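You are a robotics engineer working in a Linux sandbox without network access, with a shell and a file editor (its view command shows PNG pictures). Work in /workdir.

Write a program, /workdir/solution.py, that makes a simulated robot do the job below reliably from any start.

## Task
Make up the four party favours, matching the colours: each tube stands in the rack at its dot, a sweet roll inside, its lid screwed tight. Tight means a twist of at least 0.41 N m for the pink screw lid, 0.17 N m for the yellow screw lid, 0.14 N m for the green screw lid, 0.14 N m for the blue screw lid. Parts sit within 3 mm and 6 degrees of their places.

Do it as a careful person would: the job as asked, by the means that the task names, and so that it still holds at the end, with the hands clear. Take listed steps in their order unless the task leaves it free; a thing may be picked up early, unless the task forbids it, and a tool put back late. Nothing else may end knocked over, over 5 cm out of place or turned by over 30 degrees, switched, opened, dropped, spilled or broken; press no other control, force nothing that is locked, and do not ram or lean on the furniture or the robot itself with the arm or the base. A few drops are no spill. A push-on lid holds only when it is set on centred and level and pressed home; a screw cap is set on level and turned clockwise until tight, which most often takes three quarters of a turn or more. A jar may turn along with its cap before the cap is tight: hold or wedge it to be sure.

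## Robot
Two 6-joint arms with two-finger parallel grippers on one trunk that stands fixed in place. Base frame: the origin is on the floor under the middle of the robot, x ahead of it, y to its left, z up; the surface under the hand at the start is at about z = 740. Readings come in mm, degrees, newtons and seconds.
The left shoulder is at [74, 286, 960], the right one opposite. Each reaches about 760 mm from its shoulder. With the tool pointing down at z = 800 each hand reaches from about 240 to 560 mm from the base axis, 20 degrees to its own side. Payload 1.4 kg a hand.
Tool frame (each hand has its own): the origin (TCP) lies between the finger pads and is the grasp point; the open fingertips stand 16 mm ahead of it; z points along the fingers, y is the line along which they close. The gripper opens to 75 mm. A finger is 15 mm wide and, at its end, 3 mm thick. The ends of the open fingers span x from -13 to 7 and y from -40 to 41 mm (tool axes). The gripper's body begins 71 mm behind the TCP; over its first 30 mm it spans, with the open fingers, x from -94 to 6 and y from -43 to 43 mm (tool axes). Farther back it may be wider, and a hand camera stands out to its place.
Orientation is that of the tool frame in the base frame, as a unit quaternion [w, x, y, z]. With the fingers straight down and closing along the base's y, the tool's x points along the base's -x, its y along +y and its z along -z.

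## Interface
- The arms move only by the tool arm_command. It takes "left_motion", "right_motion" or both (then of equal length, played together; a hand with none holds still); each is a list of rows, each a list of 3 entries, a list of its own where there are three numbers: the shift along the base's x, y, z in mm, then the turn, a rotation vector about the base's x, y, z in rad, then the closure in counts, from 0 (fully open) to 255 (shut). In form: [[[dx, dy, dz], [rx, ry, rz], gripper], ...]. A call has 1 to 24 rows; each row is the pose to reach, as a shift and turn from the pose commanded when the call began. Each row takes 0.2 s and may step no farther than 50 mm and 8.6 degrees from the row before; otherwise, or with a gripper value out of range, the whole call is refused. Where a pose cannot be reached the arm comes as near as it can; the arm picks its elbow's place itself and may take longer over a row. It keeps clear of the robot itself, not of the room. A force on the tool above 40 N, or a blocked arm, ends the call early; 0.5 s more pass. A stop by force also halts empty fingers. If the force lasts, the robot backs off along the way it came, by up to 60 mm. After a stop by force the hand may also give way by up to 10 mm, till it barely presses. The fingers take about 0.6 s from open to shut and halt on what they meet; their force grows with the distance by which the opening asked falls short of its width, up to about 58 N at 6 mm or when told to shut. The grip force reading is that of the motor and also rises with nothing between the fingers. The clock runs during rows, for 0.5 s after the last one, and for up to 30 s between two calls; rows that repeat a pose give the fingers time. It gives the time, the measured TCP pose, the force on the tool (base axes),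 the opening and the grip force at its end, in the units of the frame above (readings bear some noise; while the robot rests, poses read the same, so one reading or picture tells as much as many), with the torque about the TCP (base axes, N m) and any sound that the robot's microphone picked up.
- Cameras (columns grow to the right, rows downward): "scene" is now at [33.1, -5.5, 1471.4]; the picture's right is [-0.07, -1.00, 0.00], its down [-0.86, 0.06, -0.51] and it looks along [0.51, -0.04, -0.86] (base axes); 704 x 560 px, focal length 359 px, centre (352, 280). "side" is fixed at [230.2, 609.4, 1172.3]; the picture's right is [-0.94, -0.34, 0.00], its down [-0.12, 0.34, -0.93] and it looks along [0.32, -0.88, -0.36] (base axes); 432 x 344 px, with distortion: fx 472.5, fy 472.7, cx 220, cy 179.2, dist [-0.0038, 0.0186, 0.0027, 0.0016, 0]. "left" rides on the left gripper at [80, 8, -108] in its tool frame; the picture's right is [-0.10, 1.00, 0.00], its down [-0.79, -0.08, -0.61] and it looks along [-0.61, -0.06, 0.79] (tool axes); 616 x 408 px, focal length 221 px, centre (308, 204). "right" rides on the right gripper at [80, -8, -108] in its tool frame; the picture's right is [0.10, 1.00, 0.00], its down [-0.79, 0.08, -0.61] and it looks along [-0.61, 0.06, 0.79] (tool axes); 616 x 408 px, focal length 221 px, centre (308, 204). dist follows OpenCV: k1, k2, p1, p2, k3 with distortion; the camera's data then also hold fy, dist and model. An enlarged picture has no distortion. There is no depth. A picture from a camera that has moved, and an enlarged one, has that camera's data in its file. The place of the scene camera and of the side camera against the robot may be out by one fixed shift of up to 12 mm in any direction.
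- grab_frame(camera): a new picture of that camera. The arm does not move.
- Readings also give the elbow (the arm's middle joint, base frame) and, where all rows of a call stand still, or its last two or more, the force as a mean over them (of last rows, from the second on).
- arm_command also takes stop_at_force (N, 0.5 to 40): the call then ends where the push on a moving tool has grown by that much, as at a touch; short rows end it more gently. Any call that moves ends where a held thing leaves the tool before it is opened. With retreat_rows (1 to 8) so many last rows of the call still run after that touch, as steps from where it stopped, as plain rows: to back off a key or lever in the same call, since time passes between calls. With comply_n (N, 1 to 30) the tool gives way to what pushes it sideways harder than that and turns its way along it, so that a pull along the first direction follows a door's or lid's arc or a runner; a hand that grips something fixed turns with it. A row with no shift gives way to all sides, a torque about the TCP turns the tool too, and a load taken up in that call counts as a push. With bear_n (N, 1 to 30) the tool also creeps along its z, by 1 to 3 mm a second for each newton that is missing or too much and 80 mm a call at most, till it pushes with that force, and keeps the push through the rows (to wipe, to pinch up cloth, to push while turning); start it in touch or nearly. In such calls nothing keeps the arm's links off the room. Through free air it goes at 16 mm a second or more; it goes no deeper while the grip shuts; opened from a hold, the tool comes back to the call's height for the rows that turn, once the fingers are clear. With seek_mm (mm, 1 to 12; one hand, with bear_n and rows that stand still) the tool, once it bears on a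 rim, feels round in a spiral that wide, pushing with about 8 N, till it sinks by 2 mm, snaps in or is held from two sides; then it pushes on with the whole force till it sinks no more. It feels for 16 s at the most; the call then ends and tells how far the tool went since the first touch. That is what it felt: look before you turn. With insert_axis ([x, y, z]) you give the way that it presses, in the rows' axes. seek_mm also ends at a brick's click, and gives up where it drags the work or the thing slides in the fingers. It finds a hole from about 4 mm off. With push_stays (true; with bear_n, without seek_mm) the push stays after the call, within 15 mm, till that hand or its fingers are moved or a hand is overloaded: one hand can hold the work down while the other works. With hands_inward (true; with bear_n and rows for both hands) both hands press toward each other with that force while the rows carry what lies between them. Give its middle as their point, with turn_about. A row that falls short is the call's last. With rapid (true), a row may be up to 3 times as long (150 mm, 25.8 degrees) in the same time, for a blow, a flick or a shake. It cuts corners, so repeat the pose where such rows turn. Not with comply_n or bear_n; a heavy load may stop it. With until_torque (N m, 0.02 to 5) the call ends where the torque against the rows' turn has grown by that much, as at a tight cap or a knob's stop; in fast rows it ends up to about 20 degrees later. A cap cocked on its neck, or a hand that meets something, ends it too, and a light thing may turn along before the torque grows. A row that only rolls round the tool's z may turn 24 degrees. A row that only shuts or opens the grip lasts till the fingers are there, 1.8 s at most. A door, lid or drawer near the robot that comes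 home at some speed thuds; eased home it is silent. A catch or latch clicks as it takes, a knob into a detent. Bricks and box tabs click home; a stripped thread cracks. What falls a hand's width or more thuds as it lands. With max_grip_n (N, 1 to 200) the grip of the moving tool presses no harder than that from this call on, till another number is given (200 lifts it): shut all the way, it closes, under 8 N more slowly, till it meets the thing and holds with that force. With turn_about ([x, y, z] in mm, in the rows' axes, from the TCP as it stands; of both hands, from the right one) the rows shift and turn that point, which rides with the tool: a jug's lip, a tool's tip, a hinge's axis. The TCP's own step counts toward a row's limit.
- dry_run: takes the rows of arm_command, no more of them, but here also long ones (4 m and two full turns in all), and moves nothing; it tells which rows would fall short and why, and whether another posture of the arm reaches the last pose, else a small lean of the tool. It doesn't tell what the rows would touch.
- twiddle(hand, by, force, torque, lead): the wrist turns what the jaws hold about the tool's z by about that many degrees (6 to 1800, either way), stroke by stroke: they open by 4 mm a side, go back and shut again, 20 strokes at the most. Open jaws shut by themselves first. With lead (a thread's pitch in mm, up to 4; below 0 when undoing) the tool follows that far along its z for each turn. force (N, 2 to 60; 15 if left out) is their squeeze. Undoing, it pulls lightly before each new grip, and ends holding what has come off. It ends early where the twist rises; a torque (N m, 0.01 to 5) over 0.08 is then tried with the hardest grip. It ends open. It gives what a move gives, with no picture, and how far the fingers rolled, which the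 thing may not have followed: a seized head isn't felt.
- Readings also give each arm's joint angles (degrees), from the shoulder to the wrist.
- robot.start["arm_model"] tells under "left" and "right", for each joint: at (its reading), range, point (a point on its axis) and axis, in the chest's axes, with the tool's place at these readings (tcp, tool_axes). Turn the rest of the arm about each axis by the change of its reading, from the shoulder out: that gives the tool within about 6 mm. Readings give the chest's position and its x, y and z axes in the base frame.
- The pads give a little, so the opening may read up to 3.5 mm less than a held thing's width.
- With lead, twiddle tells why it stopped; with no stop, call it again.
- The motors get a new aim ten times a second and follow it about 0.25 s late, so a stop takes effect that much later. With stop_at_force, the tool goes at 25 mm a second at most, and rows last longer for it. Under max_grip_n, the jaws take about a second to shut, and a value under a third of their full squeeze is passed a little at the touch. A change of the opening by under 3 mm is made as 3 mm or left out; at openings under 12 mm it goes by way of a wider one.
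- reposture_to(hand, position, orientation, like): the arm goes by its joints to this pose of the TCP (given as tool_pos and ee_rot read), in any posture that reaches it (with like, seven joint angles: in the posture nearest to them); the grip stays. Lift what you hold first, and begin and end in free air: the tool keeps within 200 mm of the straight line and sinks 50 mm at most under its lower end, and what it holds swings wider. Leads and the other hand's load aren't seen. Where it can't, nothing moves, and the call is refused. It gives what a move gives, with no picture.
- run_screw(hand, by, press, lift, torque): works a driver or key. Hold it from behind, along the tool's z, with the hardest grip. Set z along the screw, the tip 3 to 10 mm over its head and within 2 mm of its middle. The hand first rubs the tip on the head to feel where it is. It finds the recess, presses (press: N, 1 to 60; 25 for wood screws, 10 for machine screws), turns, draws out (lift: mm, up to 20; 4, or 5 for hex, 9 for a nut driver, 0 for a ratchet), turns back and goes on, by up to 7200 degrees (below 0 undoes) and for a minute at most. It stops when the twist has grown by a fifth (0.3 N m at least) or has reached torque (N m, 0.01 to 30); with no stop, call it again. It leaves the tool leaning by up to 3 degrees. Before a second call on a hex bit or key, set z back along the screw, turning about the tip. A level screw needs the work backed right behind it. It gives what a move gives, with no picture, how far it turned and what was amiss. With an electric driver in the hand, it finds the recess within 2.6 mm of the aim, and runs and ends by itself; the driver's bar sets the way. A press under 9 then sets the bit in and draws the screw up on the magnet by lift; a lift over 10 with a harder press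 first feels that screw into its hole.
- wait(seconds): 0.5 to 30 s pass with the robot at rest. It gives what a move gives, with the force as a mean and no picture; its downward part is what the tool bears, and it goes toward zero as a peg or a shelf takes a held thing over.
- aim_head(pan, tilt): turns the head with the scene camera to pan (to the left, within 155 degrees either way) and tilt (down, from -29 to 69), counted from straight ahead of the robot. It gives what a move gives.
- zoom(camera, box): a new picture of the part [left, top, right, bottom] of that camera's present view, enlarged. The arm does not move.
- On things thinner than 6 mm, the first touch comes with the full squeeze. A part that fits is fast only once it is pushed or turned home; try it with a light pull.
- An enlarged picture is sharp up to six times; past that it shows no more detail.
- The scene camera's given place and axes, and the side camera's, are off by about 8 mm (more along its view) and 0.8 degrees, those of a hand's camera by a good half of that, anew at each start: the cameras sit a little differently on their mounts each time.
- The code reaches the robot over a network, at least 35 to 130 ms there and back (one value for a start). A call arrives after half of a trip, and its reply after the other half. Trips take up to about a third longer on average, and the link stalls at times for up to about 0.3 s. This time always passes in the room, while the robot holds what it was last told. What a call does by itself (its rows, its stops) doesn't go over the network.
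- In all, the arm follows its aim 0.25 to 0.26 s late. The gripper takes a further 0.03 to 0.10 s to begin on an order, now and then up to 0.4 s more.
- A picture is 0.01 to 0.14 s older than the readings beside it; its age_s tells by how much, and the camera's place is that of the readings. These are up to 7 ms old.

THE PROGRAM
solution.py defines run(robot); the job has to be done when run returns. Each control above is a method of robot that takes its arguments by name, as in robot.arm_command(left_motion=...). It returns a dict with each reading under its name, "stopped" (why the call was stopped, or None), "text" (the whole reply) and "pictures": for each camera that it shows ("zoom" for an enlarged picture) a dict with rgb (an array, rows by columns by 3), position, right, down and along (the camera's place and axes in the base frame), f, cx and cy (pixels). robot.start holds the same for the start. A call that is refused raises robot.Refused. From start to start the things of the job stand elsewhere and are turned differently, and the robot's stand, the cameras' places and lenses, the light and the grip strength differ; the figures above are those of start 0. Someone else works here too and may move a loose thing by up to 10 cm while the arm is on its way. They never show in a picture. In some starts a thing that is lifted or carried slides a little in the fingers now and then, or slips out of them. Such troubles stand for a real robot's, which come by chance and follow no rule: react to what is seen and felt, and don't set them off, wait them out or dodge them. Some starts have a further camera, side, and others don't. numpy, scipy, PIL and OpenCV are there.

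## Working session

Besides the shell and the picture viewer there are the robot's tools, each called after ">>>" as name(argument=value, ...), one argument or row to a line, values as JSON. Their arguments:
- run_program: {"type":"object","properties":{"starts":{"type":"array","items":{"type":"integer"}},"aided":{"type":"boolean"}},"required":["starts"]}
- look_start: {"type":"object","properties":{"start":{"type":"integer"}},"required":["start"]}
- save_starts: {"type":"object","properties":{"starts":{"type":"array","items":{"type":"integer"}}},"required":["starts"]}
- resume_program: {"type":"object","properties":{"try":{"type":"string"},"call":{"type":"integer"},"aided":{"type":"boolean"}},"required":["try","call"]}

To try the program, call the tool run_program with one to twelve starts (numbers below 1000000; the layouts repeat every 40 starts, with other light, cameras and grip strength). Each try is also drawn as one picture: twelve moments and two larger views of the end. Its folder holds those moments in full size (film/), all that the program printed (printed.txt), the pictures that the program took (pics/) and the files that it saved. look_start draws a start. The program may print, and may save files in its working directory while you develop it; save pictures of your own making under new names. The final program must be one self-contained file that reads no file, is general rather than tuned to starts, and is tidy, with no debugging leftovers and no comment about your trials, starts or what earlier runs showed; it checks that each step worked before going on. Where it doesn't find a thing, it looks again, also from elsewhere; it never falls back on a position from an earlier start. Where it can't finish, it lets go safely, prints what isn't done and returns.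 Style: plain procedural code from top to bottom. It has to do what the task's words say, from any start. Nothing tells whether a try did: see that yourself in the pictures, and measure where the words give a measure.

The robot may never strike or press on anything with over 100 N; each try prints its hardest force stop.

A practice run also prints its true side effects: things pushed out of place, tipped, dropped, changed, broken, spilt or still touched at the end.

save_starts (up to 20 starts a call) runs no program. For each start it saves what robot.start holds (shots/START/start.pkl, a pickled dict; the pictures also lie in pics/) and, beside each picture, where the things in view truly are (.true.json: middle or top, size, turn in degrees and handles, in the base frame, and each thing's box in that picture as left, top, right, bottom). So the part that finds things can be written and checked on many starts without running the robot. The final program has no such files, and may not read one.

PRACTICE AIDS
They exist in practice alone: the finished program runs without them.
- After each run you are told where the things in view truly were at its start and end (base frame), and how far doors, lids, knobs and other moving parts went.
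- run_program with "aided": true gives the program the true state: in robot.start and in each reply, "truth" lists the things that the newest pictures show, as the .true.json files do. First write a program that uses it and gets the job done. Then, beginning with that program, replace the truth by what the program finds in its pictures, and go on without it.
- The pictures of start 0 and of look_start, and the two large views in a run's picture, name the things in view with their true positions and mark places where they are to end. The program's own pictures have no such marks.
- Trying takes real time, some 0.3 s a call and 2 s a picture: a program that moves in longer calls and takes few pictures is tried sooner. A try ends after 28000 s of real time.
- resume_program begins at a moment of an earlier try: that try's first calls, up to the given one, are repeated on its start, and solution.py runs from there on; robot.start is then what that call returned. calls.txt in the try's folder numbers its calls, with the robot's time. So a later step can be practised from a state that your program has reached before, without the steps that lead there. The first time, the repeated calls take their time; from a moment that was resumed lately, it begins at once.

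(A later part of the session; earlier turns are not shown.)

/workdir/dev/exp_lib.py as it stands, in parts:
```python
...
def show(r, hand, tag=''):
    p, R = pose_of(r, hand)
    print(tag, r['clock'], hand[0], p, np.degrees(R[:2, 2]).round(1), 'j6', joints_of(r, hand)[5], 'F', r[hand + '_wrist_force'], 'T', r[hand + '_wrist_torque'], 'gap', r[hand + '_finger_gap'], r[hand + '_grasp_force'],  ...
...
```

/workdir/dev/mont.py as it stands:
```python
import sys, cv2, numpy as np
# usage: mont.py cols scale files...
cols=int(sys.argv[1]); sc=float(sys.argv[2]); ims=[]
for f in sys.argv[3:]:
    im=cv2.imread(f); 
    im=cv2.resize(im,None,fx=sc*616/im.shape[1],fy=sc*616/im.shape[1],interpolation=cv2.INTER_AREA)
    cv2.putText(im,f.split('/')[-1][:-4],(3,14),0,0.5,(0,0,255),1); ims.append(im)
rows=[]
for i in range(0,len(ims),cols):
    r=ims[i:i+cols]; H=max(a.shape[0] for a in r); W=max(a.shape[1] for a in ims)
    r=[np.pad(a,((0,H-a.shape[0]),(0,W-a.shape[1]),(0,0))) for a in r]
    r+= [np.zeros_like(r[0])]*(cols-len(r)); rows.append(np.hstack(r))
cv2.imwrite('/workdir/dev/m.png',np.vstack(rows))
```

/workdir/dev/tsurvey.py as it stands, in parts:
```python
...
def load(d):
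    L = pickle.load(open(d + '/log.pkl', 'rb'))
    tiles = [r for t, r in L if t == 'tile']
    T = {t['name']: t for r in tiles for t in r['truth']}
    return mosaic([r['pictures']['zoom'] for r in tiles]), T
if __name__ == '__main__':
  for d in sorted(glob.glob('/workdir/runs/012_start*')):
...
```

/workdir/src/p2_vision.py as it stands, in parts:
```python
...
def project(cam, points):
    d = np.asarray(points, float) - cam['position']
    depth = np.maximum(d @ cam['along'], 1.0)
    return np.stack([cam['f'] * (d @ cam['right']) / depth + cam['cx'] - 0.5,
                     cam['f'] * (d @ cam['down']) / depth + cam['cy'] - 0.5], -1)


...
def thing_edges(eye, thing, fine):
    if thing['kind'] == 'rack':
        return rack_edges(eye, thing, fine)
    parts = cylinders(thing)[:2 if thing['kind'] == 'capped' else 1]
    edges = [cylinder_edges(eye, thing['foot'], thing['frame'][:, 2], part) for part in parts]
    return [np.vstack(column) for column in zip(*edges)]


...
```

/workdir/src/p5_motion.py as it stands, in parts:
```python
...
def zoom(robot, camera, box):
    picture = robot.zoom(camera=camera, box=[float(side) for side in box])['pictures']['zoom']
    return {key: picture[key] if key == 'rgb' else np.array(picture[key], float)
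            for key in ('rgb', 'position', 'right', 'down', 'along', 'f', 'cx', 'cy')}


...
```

>>> run_program(
  starts=[0],
  aided=true,
)

```text
start 0: the program ran to its end; ended at 125 s after 103 calls; force stops 0; side effects: none; picture: runs/014_start0/film.png
truly, at the start (base frame, mm): brown favour rack middle [595.0, -96.0, 757.0], turned 91.0 degrees; pink banded tube middle [327.0, 106.0, 785.0], turned 101.0 degrees; pink sweet roll middle [605.0, -267.0, 778.0], turned 60.0 degrees; yellow banded tube middle [477.0, 143.0, 785.0], turned 129.0 degrees; yellow sweet roll middle [310.0, -232.0, 778.0], turned 10.0 degrees; green banded tube middle [342.0, 38.0, 785.0], turned 70.0 degrees; green sweet roll middle [514.0, -242.0, 778.0], turned 5.0 degrees; blue banded tube middle [459.0, -10.0, 785.0], turned 56.0 degrees; blue sweet roll middle [460.0, -240.0, 778.0], turned 9.0 degrees; pink screw lid middle [478.0, -166.0, 749.0], turned -42.0 degrees; yellow screw lid middle [404.0, -166.0, 749.0], turned -87.0 degrees; green screw lid middle [400.0, -228.0, 749.0], turned 175.0 degrees; blue screw lid middle [352.0, -48.0, 749.0], turned -69.0 degrees; pink soap box middle [358.0, 210.0, 756.0], turned -90.0 degrees; blue yo-yo box middle [343.0, 305.0, 758.0], turned -90.0 degrees; green crayon box middle [463.0, 275.0, 753.0], turned -90.0 degrees
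truly, at the end (base frame, mm): brown favour rack middle [595.0, -96.0, 757.0], turned 91.0 degrees; pink banded tube middle [318.0, 95.0, 785.0], turned 104.0 degrees; pink sweet roll middle [319.0, 93.0, 782.0], turned 126.0 degrees; yellow banded tube middle [477.0, 143.0, 785.0], turned 129.0 degrees; yellow sweet roll middle [310.0, -232.0, 778.0], turned 10.0 degrees; green banded tube middle [342.0, 38.0, 785.0], turned 70.0 degrees; green sweet roll middle [514.0, -242.0, 778.0], turned 5.0 degrees; blue banded tube middle [459.0, -10.0, 785.0], turned 56.0 degrees; blue sweet roll middle [460.0, -240.0, 778.0], turned 9.0 degrees; pink screw lid middle [318.0, 95.0, 829.0], turned 102.0 degrees; yellow screw lid middle [404.0, -166.0, 749.0], turned -87.0 degrees; green screw lid middle [400.0, -228.0, 749.0], turned 175.0 degrees; blue screw lid middle [352.0, -48.0, 749.0], turned -69.0 degrees; brown shipping box back bottom flap middle [347.0, 485.0, 751.0], turned to 0.0 degrees (shut 90.0, open 0.0); brown shipping box right bottom flap middle [351.0, 455.0, 744.0], turned to -0.0 degrees (shut 90.0, open 0.0); blue yo-yo box middle [343.0, 305.0, 758.0], turned -90.0 degrees
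truly, parts that move: brown shipping box back bottom flap turns from 90 (shut) to 0 (open) degrees: 0 at the start, 0 to 0 on the way, 0 at the end; brown shipping box right bottom flap turns from 90 (shut) to 0 (open) degrees: -0 at the start, -0 to -0 on the way, -0 at the end
troubles: ['#103 the right hand fell short'] real 124 s
RuntimeError: the right hand fell short
```

```bash
cd /workdir && sed -n '22,400p' runs/014_start0/log.txt | cut -c1-200
```

```text
 > bring_over
  #23 32.7 r n7 [ 598.7 -267.6  934.2] err [-0.3  0.3  0.6] 0.0 j6 3 F [ 0.2  0.3 -1.8] Tz 0.0 0.03 gap 20.3 13.4  
  #24 37.9 r n23 [406.3  53.  932.8] err [-0.1 -1.  -0.9] 0.2 j6 -1 F [2.8 2.  0.1] Tz -0.04 0.01 gap 20.3 13.8  
  #25 39.8 r n7 [322.  106.5 933.5] err [-0.3  0.7 -0.1] 0.2 j6 -2 F [-0.9 -0.5 -1. ] Tz 0.0 0.02 gap 20.3 13.0  
    fit #26 pink roll m0.63 q0.65 [323.5 108.2 858.2] moved [0.2 0.3 0.8] lean [0.4 1.1]  lid [478, -166, 749] y-42 t0 | roll [322, 113, 893] y120 t2 | tube [327, 106, 785] y101 t0
    fit #26 pink tube m0.85 q0.79 [328.9 102.3 743.1] moved [-1.1 -2.1  5. ] lean [-0.1 -0. ]  lid [478, -166, 749] y-42 t0 | roll [322, 113, 893] y120 t2 | tube [327, 106, 785] y101 t0
    fit #26 pink tube m0.87 q0.79 [328.9 102.2 743.2] moved [-0.  -0.   0.1] lean [-0.1 -0. ]  lid [478, -166, 749] y-42 t0 | roll [322, 113, 893] y120 t2 | tube [327, 106, 785] y101 t0
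    both: high 25.1 aside 8.0
 > line_up
  #27 41.5 r n5 [326.5  97.6 913.9] err [-0.1 -1.4 -0.4] 0.5 j6 -3 F [1.3 2.6 0.1] Tz 0.0 0.01 gap 20.3 13.4  
  #28 42.5 r n2 [326.7  99.3 915.2] err [0.1 0.3 0.9] 0.4 j6 -4 F [ 1.4  1.9 -0.6] Tz -0.01 0.03 gap 20.3 13.0  
  #29 43.4 r n2 [327.2  99.8 915.1] err [0.6 0.8 0.8] 0.4 j6 -4 F [-1.1 -1.9 -0.2] Tz -0.03 0.03 gap 20.3 13.8  
  #30 44.4 r n2 [325.9  98.5 913.2] err [-0.7 -0.5 -1.1] 0.2 j6 -3 F [ 1.5  2.1 -0.3] Tz 0.02 0.02 gap 20.3 13.3  
    fit #31 pink roll m0.66 q0.74 [328.7 102.4 837.9] moved [0.4 0.9 0.8] lean [-0.5 -0.5]  lid [478, -166, 749] y-42 t0 | roll [327, 105, 873] y120 t1 | tube [327, 106, 785] y101 t0
    fit #31 pink tube m0.66 q0.83 [328.4 103.3 742.1] moved [-0.6  1.  -1. ] lean [-0.1 -0.2]  lid [478, -166, 749] y-42 t0 | roll [327, 105, 873] y120 t1 | tube [327, 106, 785] y101 t0
    both: high 5.7 aside 0.8
 > line_up
  #32 47.2 r n11 [325.9 100.1 855.9] err [-0.1  0.3  2.4] 0.2 j6 -3 F [ 0.1  0.  -0.1] Tz 0.02 0.02 gap 20.3 13.0  
  #33 48.2 r n2 [327.2 100.4 853.1] err [ 1.2  0.6 -0.4] 0.2 j6 -3 F [-1.  -1.4 -0.6] Tz -0.03 0.0 gap 20.3 13.4  
  #34 49.1 r n2 [326.1  99.5 852.1] err [ 0.1 -0.3 -1.4] 0.3 j6 -3 F [ 0.9  0.7 -0.3] Tz 0.02 0.0 gap 20.3 13.4  
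  #35 50.1 r n2 [325.6  99.6 852.8] err [-0.4 -0.2 -0.7] 0.3 j6 -3 F [ 0.9  1.2 -0.6] Tz 0.02 0.02 gap 20.3 13.3  
    fit #36 pink roll m0.60 q0.60 [328.  103.1 777.5] moved [-0.1 -0.3  0.1] lean [-0.2 -0.5]  lid [478, -166, 749] y-42 t0 | roll [327, 106, 813] y120 t2 | tube [327, 106, 785] y101 t0
    fit #36 pink roll m0.60 q0.60 [328.  103.1 777.5] moved [-0.  0. -0.] lean [-0.3 -0.5]  lid [478, -166, 749] y-42 t0 | roll [327, 106, 813] y120 t2 | tube [327, 106, 785] y101 t0
    fit #36 pink tube m0.60 q0.56 [328.4 103.9 741.9] moved [ 0.   0.6 -0.2] lean [-0.1 -0.2]  lid [478, -166, 749] y-42 t0 | roll [327, 106, 813] y120 t2 | tube [327, 106, 785] y101 t0
    both: high -54.4 aside 0.8
 > let_go
  #37 51.4 r n2 [325.7 100.4 855.2] err [0.1 0.8 2.4] 0.2 j6 -3 F [-0.8 -1.4 -0.9] Tz 0.01 0.01 gap 35.4 0.0  
  #38 53.0 r n5 [325.8  99.8 896.2] err [ 0.1 -0.6 -2. ] 0.2 j6 -3 F [-0.2  0.7 -2. ] Tz -0.01 0.04 gap 35.4 0.1  
  #39 54.7 r n6 [ 326.   100.1 1021.3] err [0.2 0.3 1.3] 0.2 j6 -3 F [-2.2 -2.9 -2.4] Tz 0.02 0.02 gap 35.4 0.0  
  #40 59.9 r n23 [ 250.  -429.3 1019.8] err [ 0.   0.7 -0.2] 0.3 j6 -28 F [ 1.6 -1.   1.1] Tz 0.01 0.05 gap 35.4 0.0  
SURVEY #42 drift [5.9 0.5 0. ] [array([0., 0., 0.]), array([0. , 0. , 1.8])] rack [ 595.2 -100.1] p:lid[ 477 -169],filled[326 105] y:lid[ 402 -169],roll[ 308 -236],tube[477 141] g:roll[ 514 -247],lid[
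   true pink lid [478, -166, 749] y-42 t0 | roll [327, 105, 782] y120 t0 | tube [327, 106, 785] y101 t0
STEP pink right room 19 lid -> filled [326.5 105.4 820. ] tilt 0
 > approach
  #43 62.9 r n2 [ 249.3 -429.9 1020.1] err [-0.7 -0.6  0.3] 0.2 j6 -28 F [-0.1  0.8 -0.4] Tz -0.02 0.02 gap 57.4 0.1  
  #44 65.5 r n10 [ 333.5 -214.  1020.4] err [-0.3  0.6  0.3] 0.3 j6 -5 F [-2.1 -0.7 -1.8] Tz 0.01 0.01 gap 57.4 0.0  
  #45 68.2 r n11 [ 477.2 -170.2  811.4] err [ 0.2 -0.3  0.6] 0.3 j6 -6 F [-3.7 -0.7  0.4] Tz 0.02 0.02 gap 57.4 0.2  
    fit #46 pink lid m0.96 q0.80 [ 476.5 -167.1  743.2] moved [-0.4 -0.7  0.8] lean [-5.  -3.2]  lid [478, -166, 749] y-42 t0 | roll [327, 105, 782] y120 t0 | tube [327, 106, 785] y101 t0
  #47 69.5 r n3 [ 474.7 -168.   786.4] err [-0.2  0.2 -1.6] 0.6 j6 -6 F [ 2.   1.2 -0.4] Tz 0.0 0.03 gap 57.4 0.0  
 > close_in
    fit #48 pink lid m0.94 q0.73 [ 477.6 -167.   741.3] moved [ 1.6  1.2 -1.8] lean [ 1.4 -1.7]  lid [478, -166, 749] y-42 t0 | roll [327, 105, 782] y120 t0 | tube [327, 106, 785] y101 t0
  #49 70.8 r n3 [ 478.4 -167.4  785.4] err [0.3 0.2 1.3] 0.6 j6 -6 F [-4.1 -0.8  0.6] Tz 0.02 -0.01 gap 57.4 0.0  
  #50 72.5 r n2 [ 477.8 -167.8  760.8] err [-0.3 -0.2  0.5] 0.3 j6 -6 F [-3.  -0.9  0.2] Tz 0.0 0.06 gap 57.4 0.1 {'stop_at_force': 18} 
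  #51 74.3 r n3 [ 478.5 -167.8  761. ] err [0.7 0.  0.2] 0.5 j6 -6 F [3.8 0.8 2.1] Tz -0.01 0.01 gap 40.3 28.5 {'max_grip_n': 30} 
 > lift
  #52 75.6 r n4 [ 477.9 -168.1  781.4] err [-0.6 -0.3 -1.6] 0.4 j6 -6 F [-4.9 -1.6 -0.2] Tz -0.02 0.0 gap 40.3 27.8  
    fit #53 pink lid m0.81 q0.77 [ 476.4 -168.1  762. ] moved [ 0.3 -0.2  0.8] lean [ 2.4 -0.2]  lid [477, -166, 769] y-42 t0 | roll [327, 105, 782] y120 t0 | tube [327, 106, 785] y101 t0
 > bring_over
  #54 77.7 r n7 [ 478.3 -167.8  879.5] err [ 0.4  0.3 -1.1] 0.2 j6 -6 F [ 0.   0.  -0.5] Tz 0.02 -0.01 gap 40.3 28.4  
  #55 82.9 r n23 [390.3  36.7 881.2] err [-0.5 -0.7  0.9] 0.6 j6 -75 F [6.3 7.1 0.5] Tz -0.01 -0.01 gap 40.3 27.3  
  #56 85.4 r n10 [325.  107.4 880.2] err [ 0.4 -0.6 -0.4] 0.3 j6 -106 F [1.2 1.8 0. ] Tz -0.01 0.0 gap 40.3 28.5  
    fit #57 pink lid m0.71 q0.71 [326.1 107.6 861.3] moved [0.3 0.  0.6] lean [-0.8 -3.3]  lid [325, 107, 867] y101 t1 | roll [327, 105, 782] y120 t0 | tube [327, 106, 785] y101 t0
    fit #57 pink filled m0.44 q0.54 [326.1 105.7 740.2] moved [-0.2  0.7 -3. ] lean [-1.3  0.7]  lid [325, 107, 867] y101 t1 | roll [327, 105, 782] y120 t0 | tube [327, 106, 785] y101 t0
    fit #57 pink filled m0.43 q0.54 [326.4 105.7 739.8] moved [ 0.7 -0.1 -1.1] lean [-1.7  0.8]  lid [325, 107, 867] y101 t1 | roll [327, 105, 782] y120 t0 | tube [327, 106, 785] y101 t0
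    both: high 31.1 aside 2.8
 > line_up
  #58 87.3 r n6 [322.  108.6 854.1] err [-0.7  0.6  1.1] 0.5 j6 -105 F [ 0.1 -3.5  0.8] Tz -0.04 0.02 gap 40.3 28.2  
  #59 88.3 r n2 [323.1 108.9 853.2] err [0.4 0.9 0.2] 0.3 j6 -104 F [ 0.4  0.6 -0.3] Tz 0.01 -0.01 gap 40.3 27.8  
  #60 89.2 r n2 [322.9 107.6 852.4] err [ 0.2 -0.4 -0.6] 0.6 j6 -105 F [3.  6.6 0.5] Tz 0.02 0.02 gap 40.3 28.2  
    fit #61 pink lid m0.78 q0.55 [324.7 106.4 834.1] moved [-0.6  0.1  1.1] lean [-2.6  0.5]  lid [324, 106, 839] y101 t4 | roll [327, 105, 782] y120 t0 | tube [327, 106, 785] y101 t0
    fit #61 pink lid m0.78 q0.53 [324.7 106.4 834.1] moved [0. 0. 0.] lean [-2.5  0.4]  lid [324, 106, 839] y101 t4 | roll [327, 105, 782] y120 t0 | tube [327, 106, 785] y101 t0
    fit #61 pink filled m0.78 q0.80 [323.2 106.4 743. ] moved [ 0.6 -0.3  2.8] lean [ 2.3 -0.3]  lid [324, 106, 839] y101 t4 | roll [327, 105, 782] y120 t0 | tube [327, 106, 785] y101 t0
    both: high 1.0 aside 2.3
  #62 90.5 r n3 [326.7 106.3 856. ] err [-0.1 -0.6  0.6] 0.3 j6 -107 F [-2.8 -4.9 -0.4] Tz -0.03 0.0 gap 40.3 27.7  
  #63 91.5 r n2 [326.7 107.4 856.1] err [-0.1  0.5  0.7] 0.2 j6 -107 F [-2.3 -2.7 -1.1] Tz -0.01 0.01 gap 40.3 27.5  
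  #64 92.5 r n2 [327.  105.8 853.9] err [ 0.2 -1.1 -1.5] 0.2 j6 -107 F [-3.1 -4.8 -0.8] Tz 0.01 0.02 gap 40.3 27.8  
  #65 93.5 r n2 [327.5 108.3 856.3] err [0.7 1.4 0.9] 0.3 j6 -107 F [-2.5 -3.2 -0.2] Tz 0.01 -0.04 gap 40.3 28.0  
    fit #66 pink lid m0.75 q0.52 [327.7 107.4 837.7] moved [-0.8  0.1  0.5] lean [ 1.9 -0.3]  lid [327, 108, 844] y102 t4 | roll [327, 105, 782] y120 t0 | tube [327, 106, 785] y101 t0
    fit #66 pink lid m0.76 q0.49 [327.1 107.1 837.6] moved [-0.2  0.2  0.4] lean [9.6 2. ]  lid [327, 108, 844] y102 t4 | roll [327, 105, 782] y120 t0 | tube [327, 106, 785] y101 t0
    fit #66 pink filled m0.76 q0.77 [323.5 105.1 742.5] moved [ 0.2 -1.1 -0.5] lean [ 2.2 -0.1]  lid [327, 108, 844] y102 t4 | roll [327, 105, 782] y120 t0 | tube [327, 106, 785] y101 t0
    both: high 5.3 aside 2.5
  #67 94.5 r n2 [326.8 105.6 854.8] err [-0.2 -0.4 -0.3] 0.3 j6 -107 F [-1.1 -3.6 -0.4] Tz -0.02 0.01 gap 40.3 27.8  
    fit #68 pink lid m0.73 q0.53 [326.6 104.4 835.9] moved [-0.2 -0.1 -0.3] lean [2.5 0.3]  lid [326, 106, 842] y102 t4 | roll [327, 105, 782] y120 t0 | tube [327, 106, 785] y101 t0
    fit #68 pink lid m0.75 q0.46 [325.8 104.3 835.9] moved [-0.2  0.3  0.5] lean [11.6  2. ]  lid [326, 106, 842] y102 t4 | roll [327, 105, 782] y120 t0 | tube [327, 106, 785] y101 t0
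    fit #68 pink filled m0.75 q0.81 [324.1 104.7 742.5] moved [ 0.6 -0.4 -0. ] lean [ 2.2 -0.1]  lid [326, 106, 842] y102 t4 | roll [327, 105, 782] y120 t0 | tube [327, 106, 785] y101 t0
    both: high 3.4 aside 1.0
  #69 95.7 r n2 [327.5 104.9 853.9] err [-0.2 -0.7 -1.4] 0.3 j6 -107 F [-0.1 -1.4 -0.3] Tz -0.01 -0.02 gap 40.3 28.0  
  #70 96.7 r n2 [327.7 106.8 856.5] err [-0.   1.2  1.2] 0.5 j6 -107 F [-3.4 -6.3 -1. ] Tz -0.05 0.01 gap 40.3 27.5  
  #71 97.6 r n2 [327.3 105.8 855.2] err [-0.4  0.2 -0.1] 0.1 j6 -107 F [-1.9 -3.2 -0.6] Tz 0.02 0.02 gap 40.3 28.7  
    fit #72 pink lid m0.75 q0.58 [327.6 104.8 836.7] moved [0.3 0.1 0.5] lean [1.7 0.1]  lid [327, 105, 843] y102 t4 | roll [327, 105, 782] y120 t0 | tube [327, 106, 785] y101 t0
    fit #72 pink lid m0.72 q0.62 [327.6 104.8 836.7] moved [-0.8  0.1  0.6] lean [ 1.5 -0.1]  lid [327, 105, 843] y102 t4 | roll [327, 105, 782] y120 t0 | tube [327, 106, 785] y101 t0
    fit #72 pink filled m0.72 q0.83 [323.3 105.3 742.1] moved [-1.   0.6 -0.3] lean [ 2. -0.]  lid [327, 105, 843] y102 t4 | roll [327, 105, 782] y120 t0 | tube [327, 106, 785] y101 t0
    both: high 4.7 aside 1.0
  #73 98.8 r n2 [327.  105.4 854.8] err [ 0.5 -0.8  0.2] 0.2 j6 -107 F [ 3.3  6.4 -0.6] Tz -0.04 0.04 gap 40.3 27.5  
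  #74 99.7 r n2 [326.3 106.5 855.1] err [-0.2  0.3  0.5] 0.3 j6 -107 F [-2.9 -3.5 -0.1] Tz 0.02 0.01 gap 40.3 28.4  
    fit #75 pink lid m0.75 q0.52 [326.3 105.5 836.5] moved [-0.7  0.1  0.6] lean [ 2.6 -0.2]  lid [326, 107, 843] y102 t4 | roll [327, 105, 782] y120 t0 | tube [327, 106, 785] y101 t0
    fit #75 pink lid m0.75 q0.46 [325.8 105.4 836.3] moved [-0.3  0.3  0.4] lean [8.5 1.2]  lid [326, 107, 843] y102 t4 | roll [327, 105, 782] y120 t0 | tube [327, 106, 785] y101 t0
    fit #75 pink filled m0.75 q0.73 [323.6 104.5 741.5] moved [ 0.  -0.5 -0.7] lean [1.7 0.3]  lid [326, 107, 843] y102 t4 | roll [327, 105, 782] y120 t0 | tube [327, 106, 785] y101 t0
    both: high 5.1 aside 0.5
 > line_up
  #76 101.0 r n3 [332.1 106.7 850.1] err [6.2 0.6 4.1] 2.1 j6 -106 F [3.1 3.1 5.9] Tz 0.03 0.02 gap 40.3 27.9  
  #77 102.2 r n3 [330.8 106.6 849.6] err [4.9 0.5 3.6] 1.6 j6 -107 F [2.2 3.4 8.5] Tz -0.02 0.01 gap 40.3 27.5  
  #78 103.1 r n2 [322.2 106.4 842.3] err [-3.7  0.3 -3.7] 1.5 j6 -107 F [2.4 1.5 5.2] Tz 0.03 0.01 gap 40.3 28.3  
  #79 104.0 r n2 [322.2 106.1 842.9] err [-3.7 -0.  -3.1] 1.2 j6 -107 F [0.7 0.2 0.9] Tz 0.01 0.0 gap 40.3 27.5  
    fit #80 pink lid m0.76 q0.59 [322.1 105.  824.4] moved [-0. -0.  0.] lean [2.8 0.1]  lid [324, 105, 830] y102 t5 | roll [325, 104, 782] y119 t1 | tube [324, 105, 785] y100 t1
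    fit #80 pink lid m0.76 q0.56 [322.  104.9 824.2] moved [-0.1 -0.  -0.1] lean [2.9 0.6]  lid [324, 105, 830] y102 t5 | roll [325, 104, 782] y119 t1 | tube [324, 105, 785] y100 t1
    fit #80 pink filled m0.76 q0.30 [308.4 104.6 741.4] moved [-4.   0.  -1.5] lean [13.4  0.2]  lid [324, 105, 830] y102 t5 | roll [325, 104, 782] y119 t1 | tube [324, 105, 785] y100 t1
    both: high -6.2 aside 6.1
  #81 105.2 r n4 [326.4 104.4 843.6] err [-5.6 -1.6  0.4] 6.0 j6 -110 F [1.4 1.6 5.5] Tz 0.0 -0.01 gap 40.3 27.2   right hand out of reach, approached as far as the arm can: row 2 (row 2: joint 4 at i
  #82 105.9 r n3 [327.1 104.1 843.4] err [-4.9 -1.9  0.2] 5.6 j6 -110 F [ 0.1 -2.2  3.6] Tz -0.01 -0.01 gap 40.3 28.4   right hand out of reach, approached as far as the arm can: row 1 (row 1: joint 4
  #83 106.7 r n3 [327.3 103.6 843.2] err [-4.7 -2.4 -0. ] 5.5 j6 -110 F [-1.3 -3.2  3.4] Tz -0.03 0.0 gap 40.3 27.9   right hand out of reach, approached as far as the arm can: row 1 (row 1: joint 4 a
  #84 107.4 r n3 [328.3 102.6 843.3] err [-3.7 -3.4  0.1] 5.1 j6 -110 F [4.5 5.2 8.2] Tz -0.03 0.0 gap 40.3 27.8   right hand out of reach, approached as far as the arm can: row 1 (row 1: joint 4 at i
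    fit #85 pink lid m0.78 q0.48 [326.  101.8 824.6] moved [-0.2 -0.  -0.3] lean [ 9.3 -0.6]  lid [328, 103, 831] y102 t9 | roll [325, 103, 782] y119 t4 | tube [324, 104, 786] y100 t4
    fit #85 pink lid m0.78 q0.44 [326.  101.8 824.6] moved [0. 0. 0.] lean [ 9.2 -0.6]  lid [328, 103, 831] y102 t9 | roll [325, 103, 782] y119 t4 | tube [324, 104, 786] y100 t4
    fit #85 pink filled m0.78 q0.80 [317.2 103.1 743.1] moved [ 1.7 -2.6  2.9] lean [ 6.  -0.9]  lid [328, 103, 831] y102 t9 | roll [325, 103, 782] y119 t4 | tube [324, 104, 786] y100 t4
    both: high -8.0 aside 0.3
  #86 108.5 r n2 [324.7 102.4 843.7] err [-2.7 -0.  -3.7] 1.0 j6 -109 F [2.1 4.6 3.8] Tz 0.0 0.01 gap 40.3 27.6  
  #87 109.4 r n2 [324.3 100.2 845.7] err [-3.1 -2.2 -1.7] 1.0 j6 -109 F [ 2.6  3.2 -0.8] Tz 0.0 0.02 gap 40.3 27.5  
  #88 110.4 r n2 [326.9 103.1 848.6] err [-0.5  0.7  1.2] 0.2 j6 -109 F [-2.2 -3.8  0. ] Tz 0.02 -0.01 gap 40.3 28.1  
  #89 111.3 r n2 [326.7 101.  846. ] err [-0.7 -1.4 -1.4] 0.4 j6 -109 F [2.  2.4 0.8] Tz 0.01 0.01 gap 40.3 27.9  
    fit #90 pink lid m0.74 q0.51 [325.7 100.2 827.5] moved [0.2 0.  0.3] lean [ 5.3 -1. ]  lid [326, 101, 833] y102 t7 | roll [323, 101, 782] y124 t2 | tube [322, 101, 785] y104 t2
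    fit #90 pink lid m0.75 q0.52 [325.7 100.2 827.4] moved [-0.1 -0.  -0.1] lean [ 5.3 -0.8]  lid [326, 101, 833] y102 t7 | roll [323, 101, 782] y124 t2 | tube [322, 101, 785] y104 t2
    fit #90 pink filled m0.75 q0.89 [317.5 101.9 744.1] moved [-1.2 -1.2  1.1] lean [ 4.4 -0.9]  lid [326, 101, 833] y102 t7 | roll [323, 101, 782] y124 t2 | tube [322, 101, 785] y104 t2
    both: high -6.3 aside 1.8
  #91 112.4 r n2 [325.  102.2 849.4] err [0.1 1.  0.9] 0.6 j6 -109 F [-4.  -6.8 -0.5] Tz 0.04 -0.03 gap 40.3 28.0  
  #92 113.4 r n2 [325.2 101.7 849.5] err [0.3 0.5 1. ] 0.1 j6 -109 F [-1.  -3.3  0. ] Tz 0.0 0.02 gap 40.3 28.3  
  #93 114.3 r n2 [324.7 100.4 848.3] err [-0.2 -0.8 -0.2] 0.2 j6 -109 F [1.  1.5 0.6] Tz 0.04 0.02 gap 40.3 27.8  
  #94 115.3 r n2 [325.8 101.7 848.7] err [0.9 0.5 0.2] 0.4 j6 -108 F [-1.6 -3.1  0.5] Tz 0.01 -0.01 gap 40.3 27.7  
    fit #95 pink lid m0.76 q0.58 [324.7 100.9 829.7] moved [-0.3 -0.  -0.4] lean [ 4.8 -0.7]  lid [326, 101, 836] y102 t6 | roll [323, 101, 782] y123 t2 | tube [322, 102, 785] y104 t2
    fit #95 pink lid m0.76 q0.55 [324.6 100.9 829.6] moved [-0.  -0.  -0.1] lean [ 5.4 -0.8]  lid [326, 101, 836] y102 t6 | roll [323, 101, 782] y123 t2 | tube [322, 102, 785] y104 t2
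    fit #95 pink filled m0.76 q0.85 [316.9 101.7 743.3] moved [-0.9  0.5 -0.8] lean [ 4.1 -0.2]  lid [326, 101, 836] y102 t6 | roll [323, 101, 782] y123 t2 | tube [322, 102, 785] y104 t2
    both: high -3.3 aside 1.7
  #96 116.4 r n2 [323.  101.7 847.2] err [-0.9 -0.6 -0.9] 0.2 j6 -108 F [-2.9 -5.9 -0.7] Tz -0.02 0.02 gap 40.3 28.3  
  #97 117.3 r n2 [324.3 102.4 849. ] err [0.4 0.1 0.9] 0.3 j6 -108 F [2.9 2.8 0.3] Tz -0.03 0.03 gap 40.0 28.6  
  #98 118.3 r n2 [323.7 102.6 848.2] err [-0.2  0.3  0.1] 0.2 j6 -108 F [-0.9 -1.2  0.8] Tz -0.04 0.01 gap 40.0 28.3  
    fit #99 pink lid m0.77 q0.52 [322.9 101.6 829.3] moved [0.1 0.  0.1] lean [ 4.5 -0.2]  lid [324, 102, 836] y102 t5 | roll [322, 101, 782] y123 t1 | tube [321, 102, 785] y104 t1
    fit #99 pink lid m0.77 q0.52 [322.8 101.6 829.2] moved [-0.1 -0.  -0.1] lean [ 4.8 -0.1]  lid [324, 102, 836] y102 t5 | roll [322, 101, 782] y123 t1 | tube [321, 102, 785] y104 t1
    fit #99 pink filled m0.77 q0.82 [316.7 101.7 743.3] moved [-1.2  0.1  0. ] lean [ 3.1 -0.2]  lid [324, 102, 836] y102 t5 | roll [322, 101, 782] y123 t1 | tube [321, 102, 785] y104 t1
    both: high -3.8 aside 1.6
  #100 120.0 r n5 [321.7 101.8 841.9] err [ 0.4 -0.6  0.8] 0.6 j6 -107 F [2.9 2.7 3.6] Tz 0.0 0.02 gap 40.0 27.7  
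 > let_go
  #101 121.1 r n2 [320.9 100.8 840.2] err [-0.8 -1.  -1.7] 0.3 j6 -107 F [0.8 1.2 0.6] Tz 0.03 0.01 gap 53.1 0.0  
  #102 122.7 r n5 [321.4 101.4 880.1] err [ 0.5  0.6 -1.4] 0.2 j6 -107 F [ 0.  -0.2 -1.2] Tz -0.01 0.01 gap 53.1 0.0  
  #103 124.9 r n10 [ 230.2  -39.4 1002. ] err [ 12.5  18.4 -18. ] 0.2 j6 -105 F [1.2 1.2 1.1] Tz 0.0 0.03 gap 53.1 0.0   right hand out of reach, approached as far as the arm can: row 8 (row 8: joint 
TROUBLE #103 the right hand fell short
Traceback (most recent call last):
  File "solution.py", line 1292, in run
    try: _run(_Robot(robot))
         ~~~~^^^^^^^^^^^^^^^
  File "solution.py", line 1200, in run
    world = survey(robot, world)
  File "solution.py", line 1228, in <lambda>
    _G[name] = lambda *a, **k: f(orig, *a, **k)
                               ~^^^^^^^^^^^^^^^
  File "solution.py", line 1268, in _
    w = orig(*a)
  File "solution.py", line 854, in survey
    park(robot, old, hand)
    ~~~~^^^^^^^^^^^^^^^^^^
  File "solution.py", line 767, in park
    travel(robot, world, hand, p, R)
    ~~~~~~^^^^^^^^^^^^^^^^^^^^^^^^^^
  File "solution.py", line 759, in travel
    move(robot, hand, *waypoint, step=28 if load else 45)
    ~~~~^^^^^^^^^^^^^^^^^^^^^^^^^^^^^^^^^^^^^^^^^^^^^^^^^
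  File "solution.py", line 713, in move
    require(error < 20, f'the {hand} hand fell short')
    ~~~~~~~^^^^^^^^^^^^^^^^^^^^^^^^^^^^^^^^^^^^^^^^^^^
  File "solution.py", line 1228, in <lambda>
    _G[name] = lambda *a, **k: f(orig, *a, **k)
                               ~^^^^^^^^^^^^^^^
  File "solution.py", line 1285, in _
    return orig(c, t)
  File "solution.py", line 674, in require
    raise RuntimeError(trouble)
RuntimeError: the right hand fell short
```

View /workdir/runs/014_start0/film.png

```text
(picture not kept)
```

```bash
cd /workdir && ls runs/014_start0/pics | grep png | tr '\n' ' '; python3 dev/mont.py 3 0.9 runs/014_start0/pics/0{46,48,53,57,75,80}_zoom.png; ls dev; ls runs
```

```text
000_left.png 000_right.png 000_scene.png 000_side.png 003_zoom.png 008_zoom.png 012_scene.png 013_zoom.png 014_zoom.png 019_zoom.png 021_zoom.png 026_zoom.png 032_zoom.png 038_zoom.png 044_zoom.png 051_zoom.png 052_zoom.png 057_zoom.png 059_zoom.png 065_zoom.png 071_zoom.png 076_zoom.png 082_zoom.png 084_zoom.png 088_zoom.png 092_zoom.png 098_zoom.png 103_zoom.png 109_zoom.png 114_zoom.png 119_zoom.png base.py
bundle.py
col.py
dims.py
e1.py
e2.py
e3.py
e4.py
e5.py
e6.py
e7.py
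e8.py
exp_lib.py
exp_lib2.py
fing.py
fing2.py
kin.py
m.png
m2.png
mont.py
rk.py
runs
shots
t1.py
t2.py
tab.py
tplan.py
tsim.py
tsurvey.py
v2.py
vis0.py
vis1.py
002_start1
004_start0
005_start0
006_start0
007_start0
008_start0
009_start0
010_start0
011_start0
012_start10
012_start13
012_start18
012_start2
012_start24
012_start27
012_start35
012_start6
013_start0
014_start0[ WARN:0@0.023] global loadsave.cpp:275 findDecoder imread_('runs/014_start0/pics/046_zoom.png'): can't open/read file: check file path/integrity
Traceback (most recent call last):
  File "/workdir/dev/mont.py", line 6, in <module>
    im=cv2.resize(im,None,fx=sc*616/im.shape[1],fy=sc*616/im.shape[1],interpolation=cv2.INTER_AREA)
                                    ^^^^^^^^
AttributeError: 'NoneType' object has no attribute 'shape'
```

View /workdir/dev/m.png

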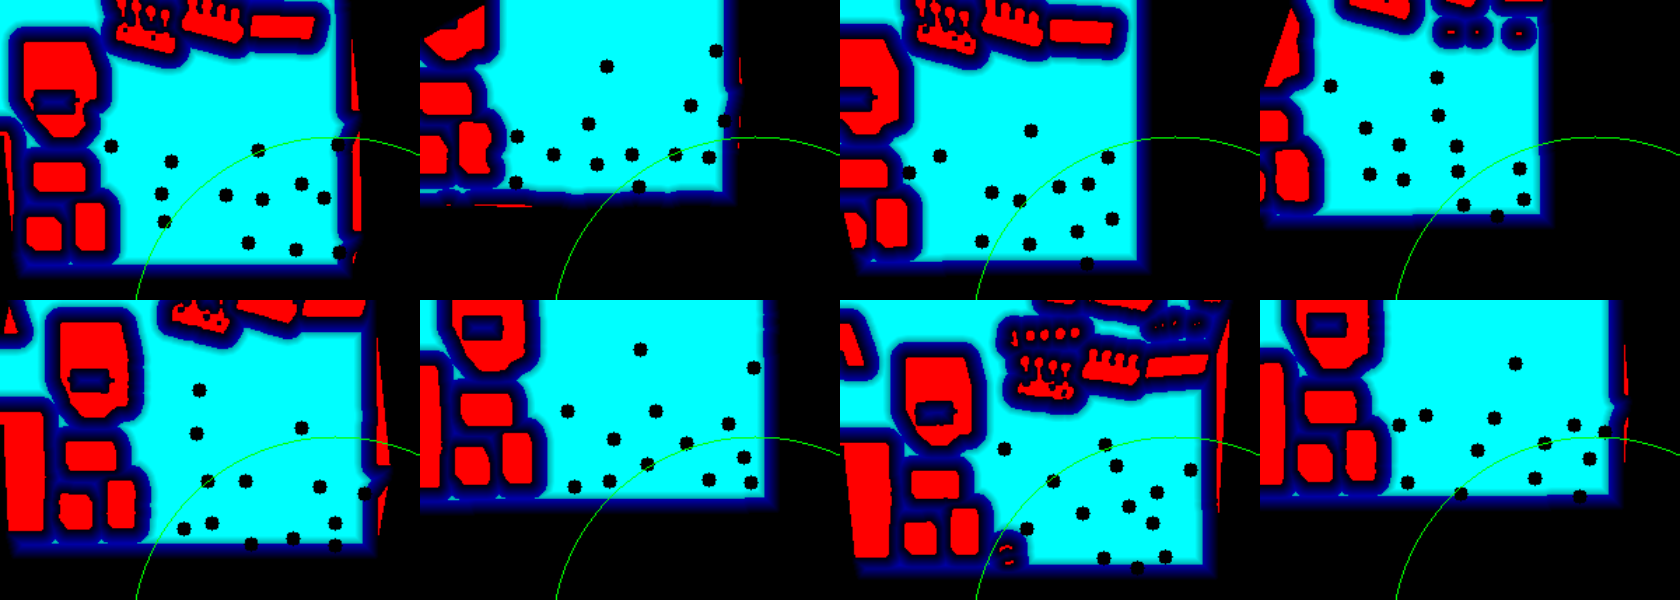

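```bash
cd /workdir && head -20 runs/014_start0/calls.txt | cut -c1-150; cat > dev/show.py <<'E'
# show.py run cols scale call...   -> dev/m.png with fitted edges
import sys, glob, pickle, re, cv2, numpy as np
sys.path.insert(0, '/workdir')
import importlib.util
def load_sol():
    src = ''.join(open(f).read() for f in sorted(glob.glob('/workdir/src/p[1-9]_*.py')))
    import types
    m = types.ModuleType('sol'); exec(compile(src, 'sol', 'exec'), m.__dict__); return m
S = load_sol()
def zoom_files(run):
    files = sorted(glob.glob(run + '/pics/*_zoom.png'), key=lambda f: int(f.split('/')[-1].split('_')[0]))
    calls = [int(l.split()[0].strip(':.')) for l in open(run + '/calls.txt') if re.search(r'\bzoom\b', l)]
    return dict(zip(calls, files))
def picture(run, call):
    return cv2.imread(zoom_files(run)[call])[:, :, ::-1].copy()
if __name__ == '__main__':
    run = glob.glob('/workdir/runs/' + sys.argv[1] + '*')[0]
    cols, sc = int(sys.argv[2]), float(sys.argv[3])
    log = pickle.load(open(run + '/fits.pkl', 'rb'))[0]
    ims = []
    for c in sys.argv[4:]:
        plain = c.endswith('p'); c = int(c.rstrip('p'))
        im = picture(run, c)[:, :, ::-1].copy()
        k = sc * 616 / im.shape[1]
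        im = cv2.resize(im, None, fx=k, fy=k, interpolation=cv2.INTER_AREA)
        last = {}
        for call, cam, exp, seen, q, truth in log:
            if call == c and not plain: last[seen['kind']] = (cam, seen, q)
        for cam, seen, q in last.values():
            for u in S.project(cam, S.thing_edges(cam['position'], seen, True)[0]):
                cv2.circle(im, tuple(int(v) for v in np.clip((u + .5) * k, -9999, 9999)), 1, (0, 0, 255), -1)
        cv2.putText(im, str(c), (5, 18), 0, 0.6, (0, 255, 255), 2)
        canvas = np.zeros((int(sc * 410), int(sc * 617), 3), np.uint8); h = min(canvas.shape[0], im.shape[0]); canvas[:h, :im.shape[1]] = im[:h]
        ims.append(canvas)
    while len(ims) % cols: ims.append(ims[0] * 0)
    cv2.imwrite('/workdir/dev/m.png', np.vstack([np.hstack(ims[i:i + cols]) for i in range(0, len(ims), cols)]))
E
python3 dev/show.py 014 3 0.9 46 48 53 57 75 80
```

```text
1 1.0 s arm_command
2 3.9 s arm_command
3 4.0 s zoom
4 7.0 s arm_command
5 8.0 s arm_command
6 10.9 s arm_command
7 10.9 s zoom
8 14.0 s arm_command
9 15.1 s aim_head
10 15.1 s grab_frame
11 15.2 s zoom
12 15.2 s zoom
13 18.2 s arm_command
14 21.9 s arm_command
15 23.8 s arm_command
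16 23.8 s zoom
17 25.0 s arm_command
18 25.1 s zoom
19 26.9 s arm_command
20 29.3 s arm_command
```

View /workdir/dev/m.png

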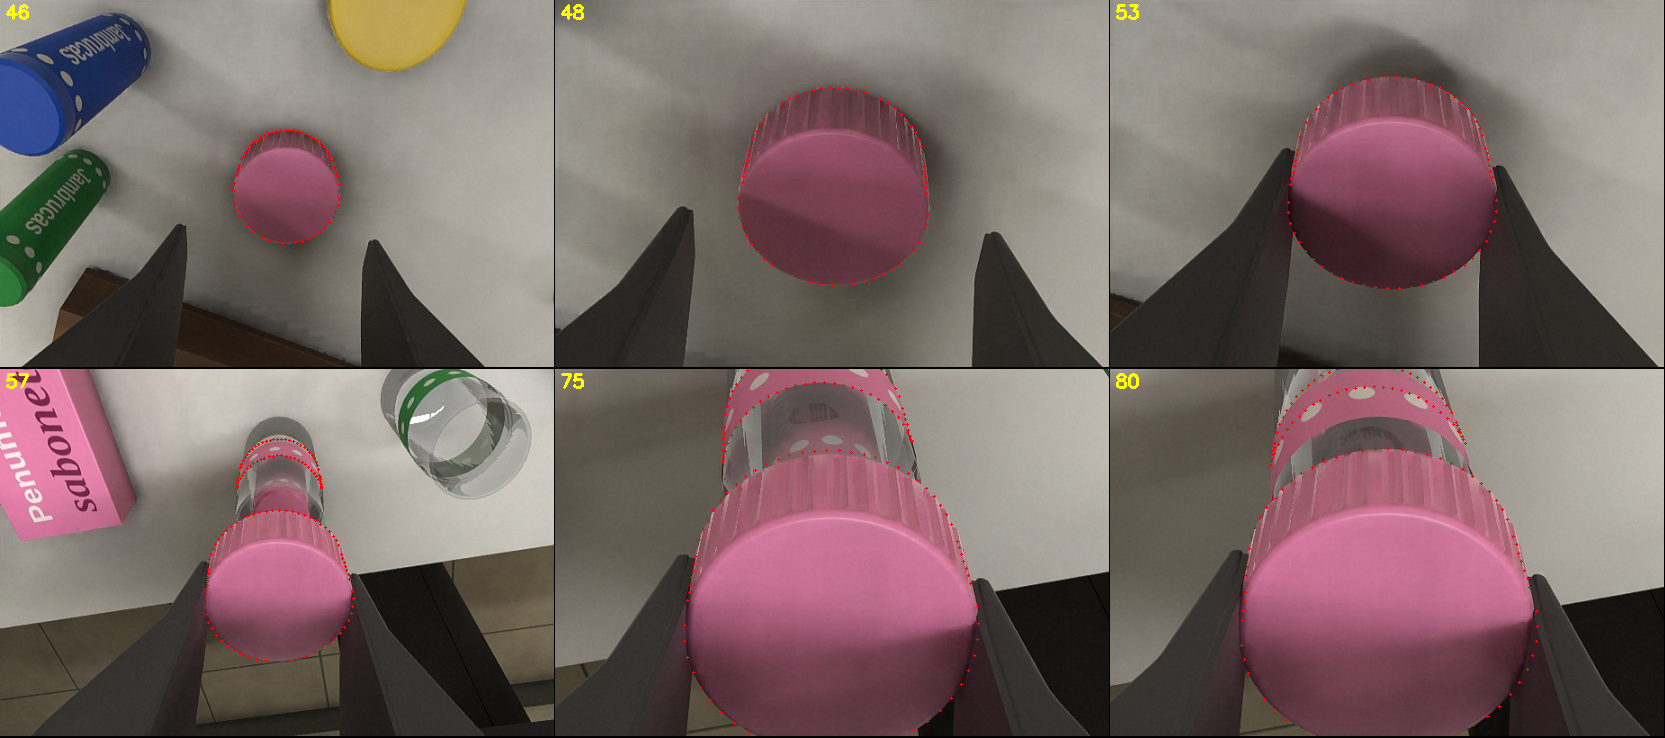

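```bash
cd /workdir && python3 dev/show.py 014 2 1.3 26p 31p 36p 57p; cat dev/dims.py | head -40
```

```text
exec(open('/workdir/dev/base.py').read()); exec(open('/workdir/dev/vis0.py').read())
np.set_printoptions(precision=2,suppress=True,linewidth=160)
L=dict(pickle.load(open('runs/006_start0/log.pkl','rb')))
c=L['tubeside']['pictures']['zoom']; balanced(c)
# hand-picked start, then fit pose + band heights with r=17
T=np.array([459,-10,740.]); 
def lay(x):
    a=unit([x[3],x[4],1]); return x[:3],a
x=np.array([459,-10,740,0,0,46,63.])
# initial: shift so the band centre projects on blob
m=tint(c,'blue'); ys,xs=np.nonzero(m>0.5); print(xs.mean(),ys.mean(),project(c,T+[0,0,55]))
def geo(x,ref):
    cc,a=lay(x); c0,a0=lay(ref)
    B=outline(c['position'],cc,a,17.0,x[5],x[6],False)
    G=outline(c['position'],cc,a,17.0,3,72,False,n=20)
    return B,G
r=least_squares(lambda y: np.r_[project(c,y+[0,0,55]-17*unit([1,1,0]))-[300,211],0.01*(y-T)],T); x[:3]=r.x
for it,reach in enumerate([20,12,8,5,3,3,3]):
    B,G=geo(x,x); u,n=normals(c,*B[:3]); off,w=edges(c,u,n,reach,m if reach>4 else None); e=u+n*off[:,None]
    sel=G[3]==2; u2,n2=normals(c,*[g[sel] for g in G[:3]]); off2,w2=edges(c,u2,n2,min(reach,4)); e2=u2+n2*off2[:,None]
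    def res(y):
        B,G=geo(y,x)
        return np.r_[w*((project(c,B[0])-e)*n).sum(1), (reach<6)*0.5*((project(c,G[0][sel])-e2)*n2).sum(1), (y[5]+y[6]-109)*10]
    r=least_squares(res,x,loss='cauchy',f_scale=max(reach/6,0.4)); x=r.x; print(x,np.median(np.abs(r.fun)))
im=cv2.resize(c['rgb'][:,:,::-1],None,fx=3,fy=3,interpolation=cv2.INTER_CUBIC); cc,a=lay(x)
for h,rr in ((0,17),(x[5],17),(x[6],17),(75,17),(90,16)):
    for p in project(c,outline(c['position'],cc,a,rr,h,h+1e-3,False,n=12)[0]): cv2.circle(im,tuple(int(v) for v in p*3+1.5),2,(0,0,255),-1)
cv2.imwrite('dev/m.png',im[:1150,600:1200])
```

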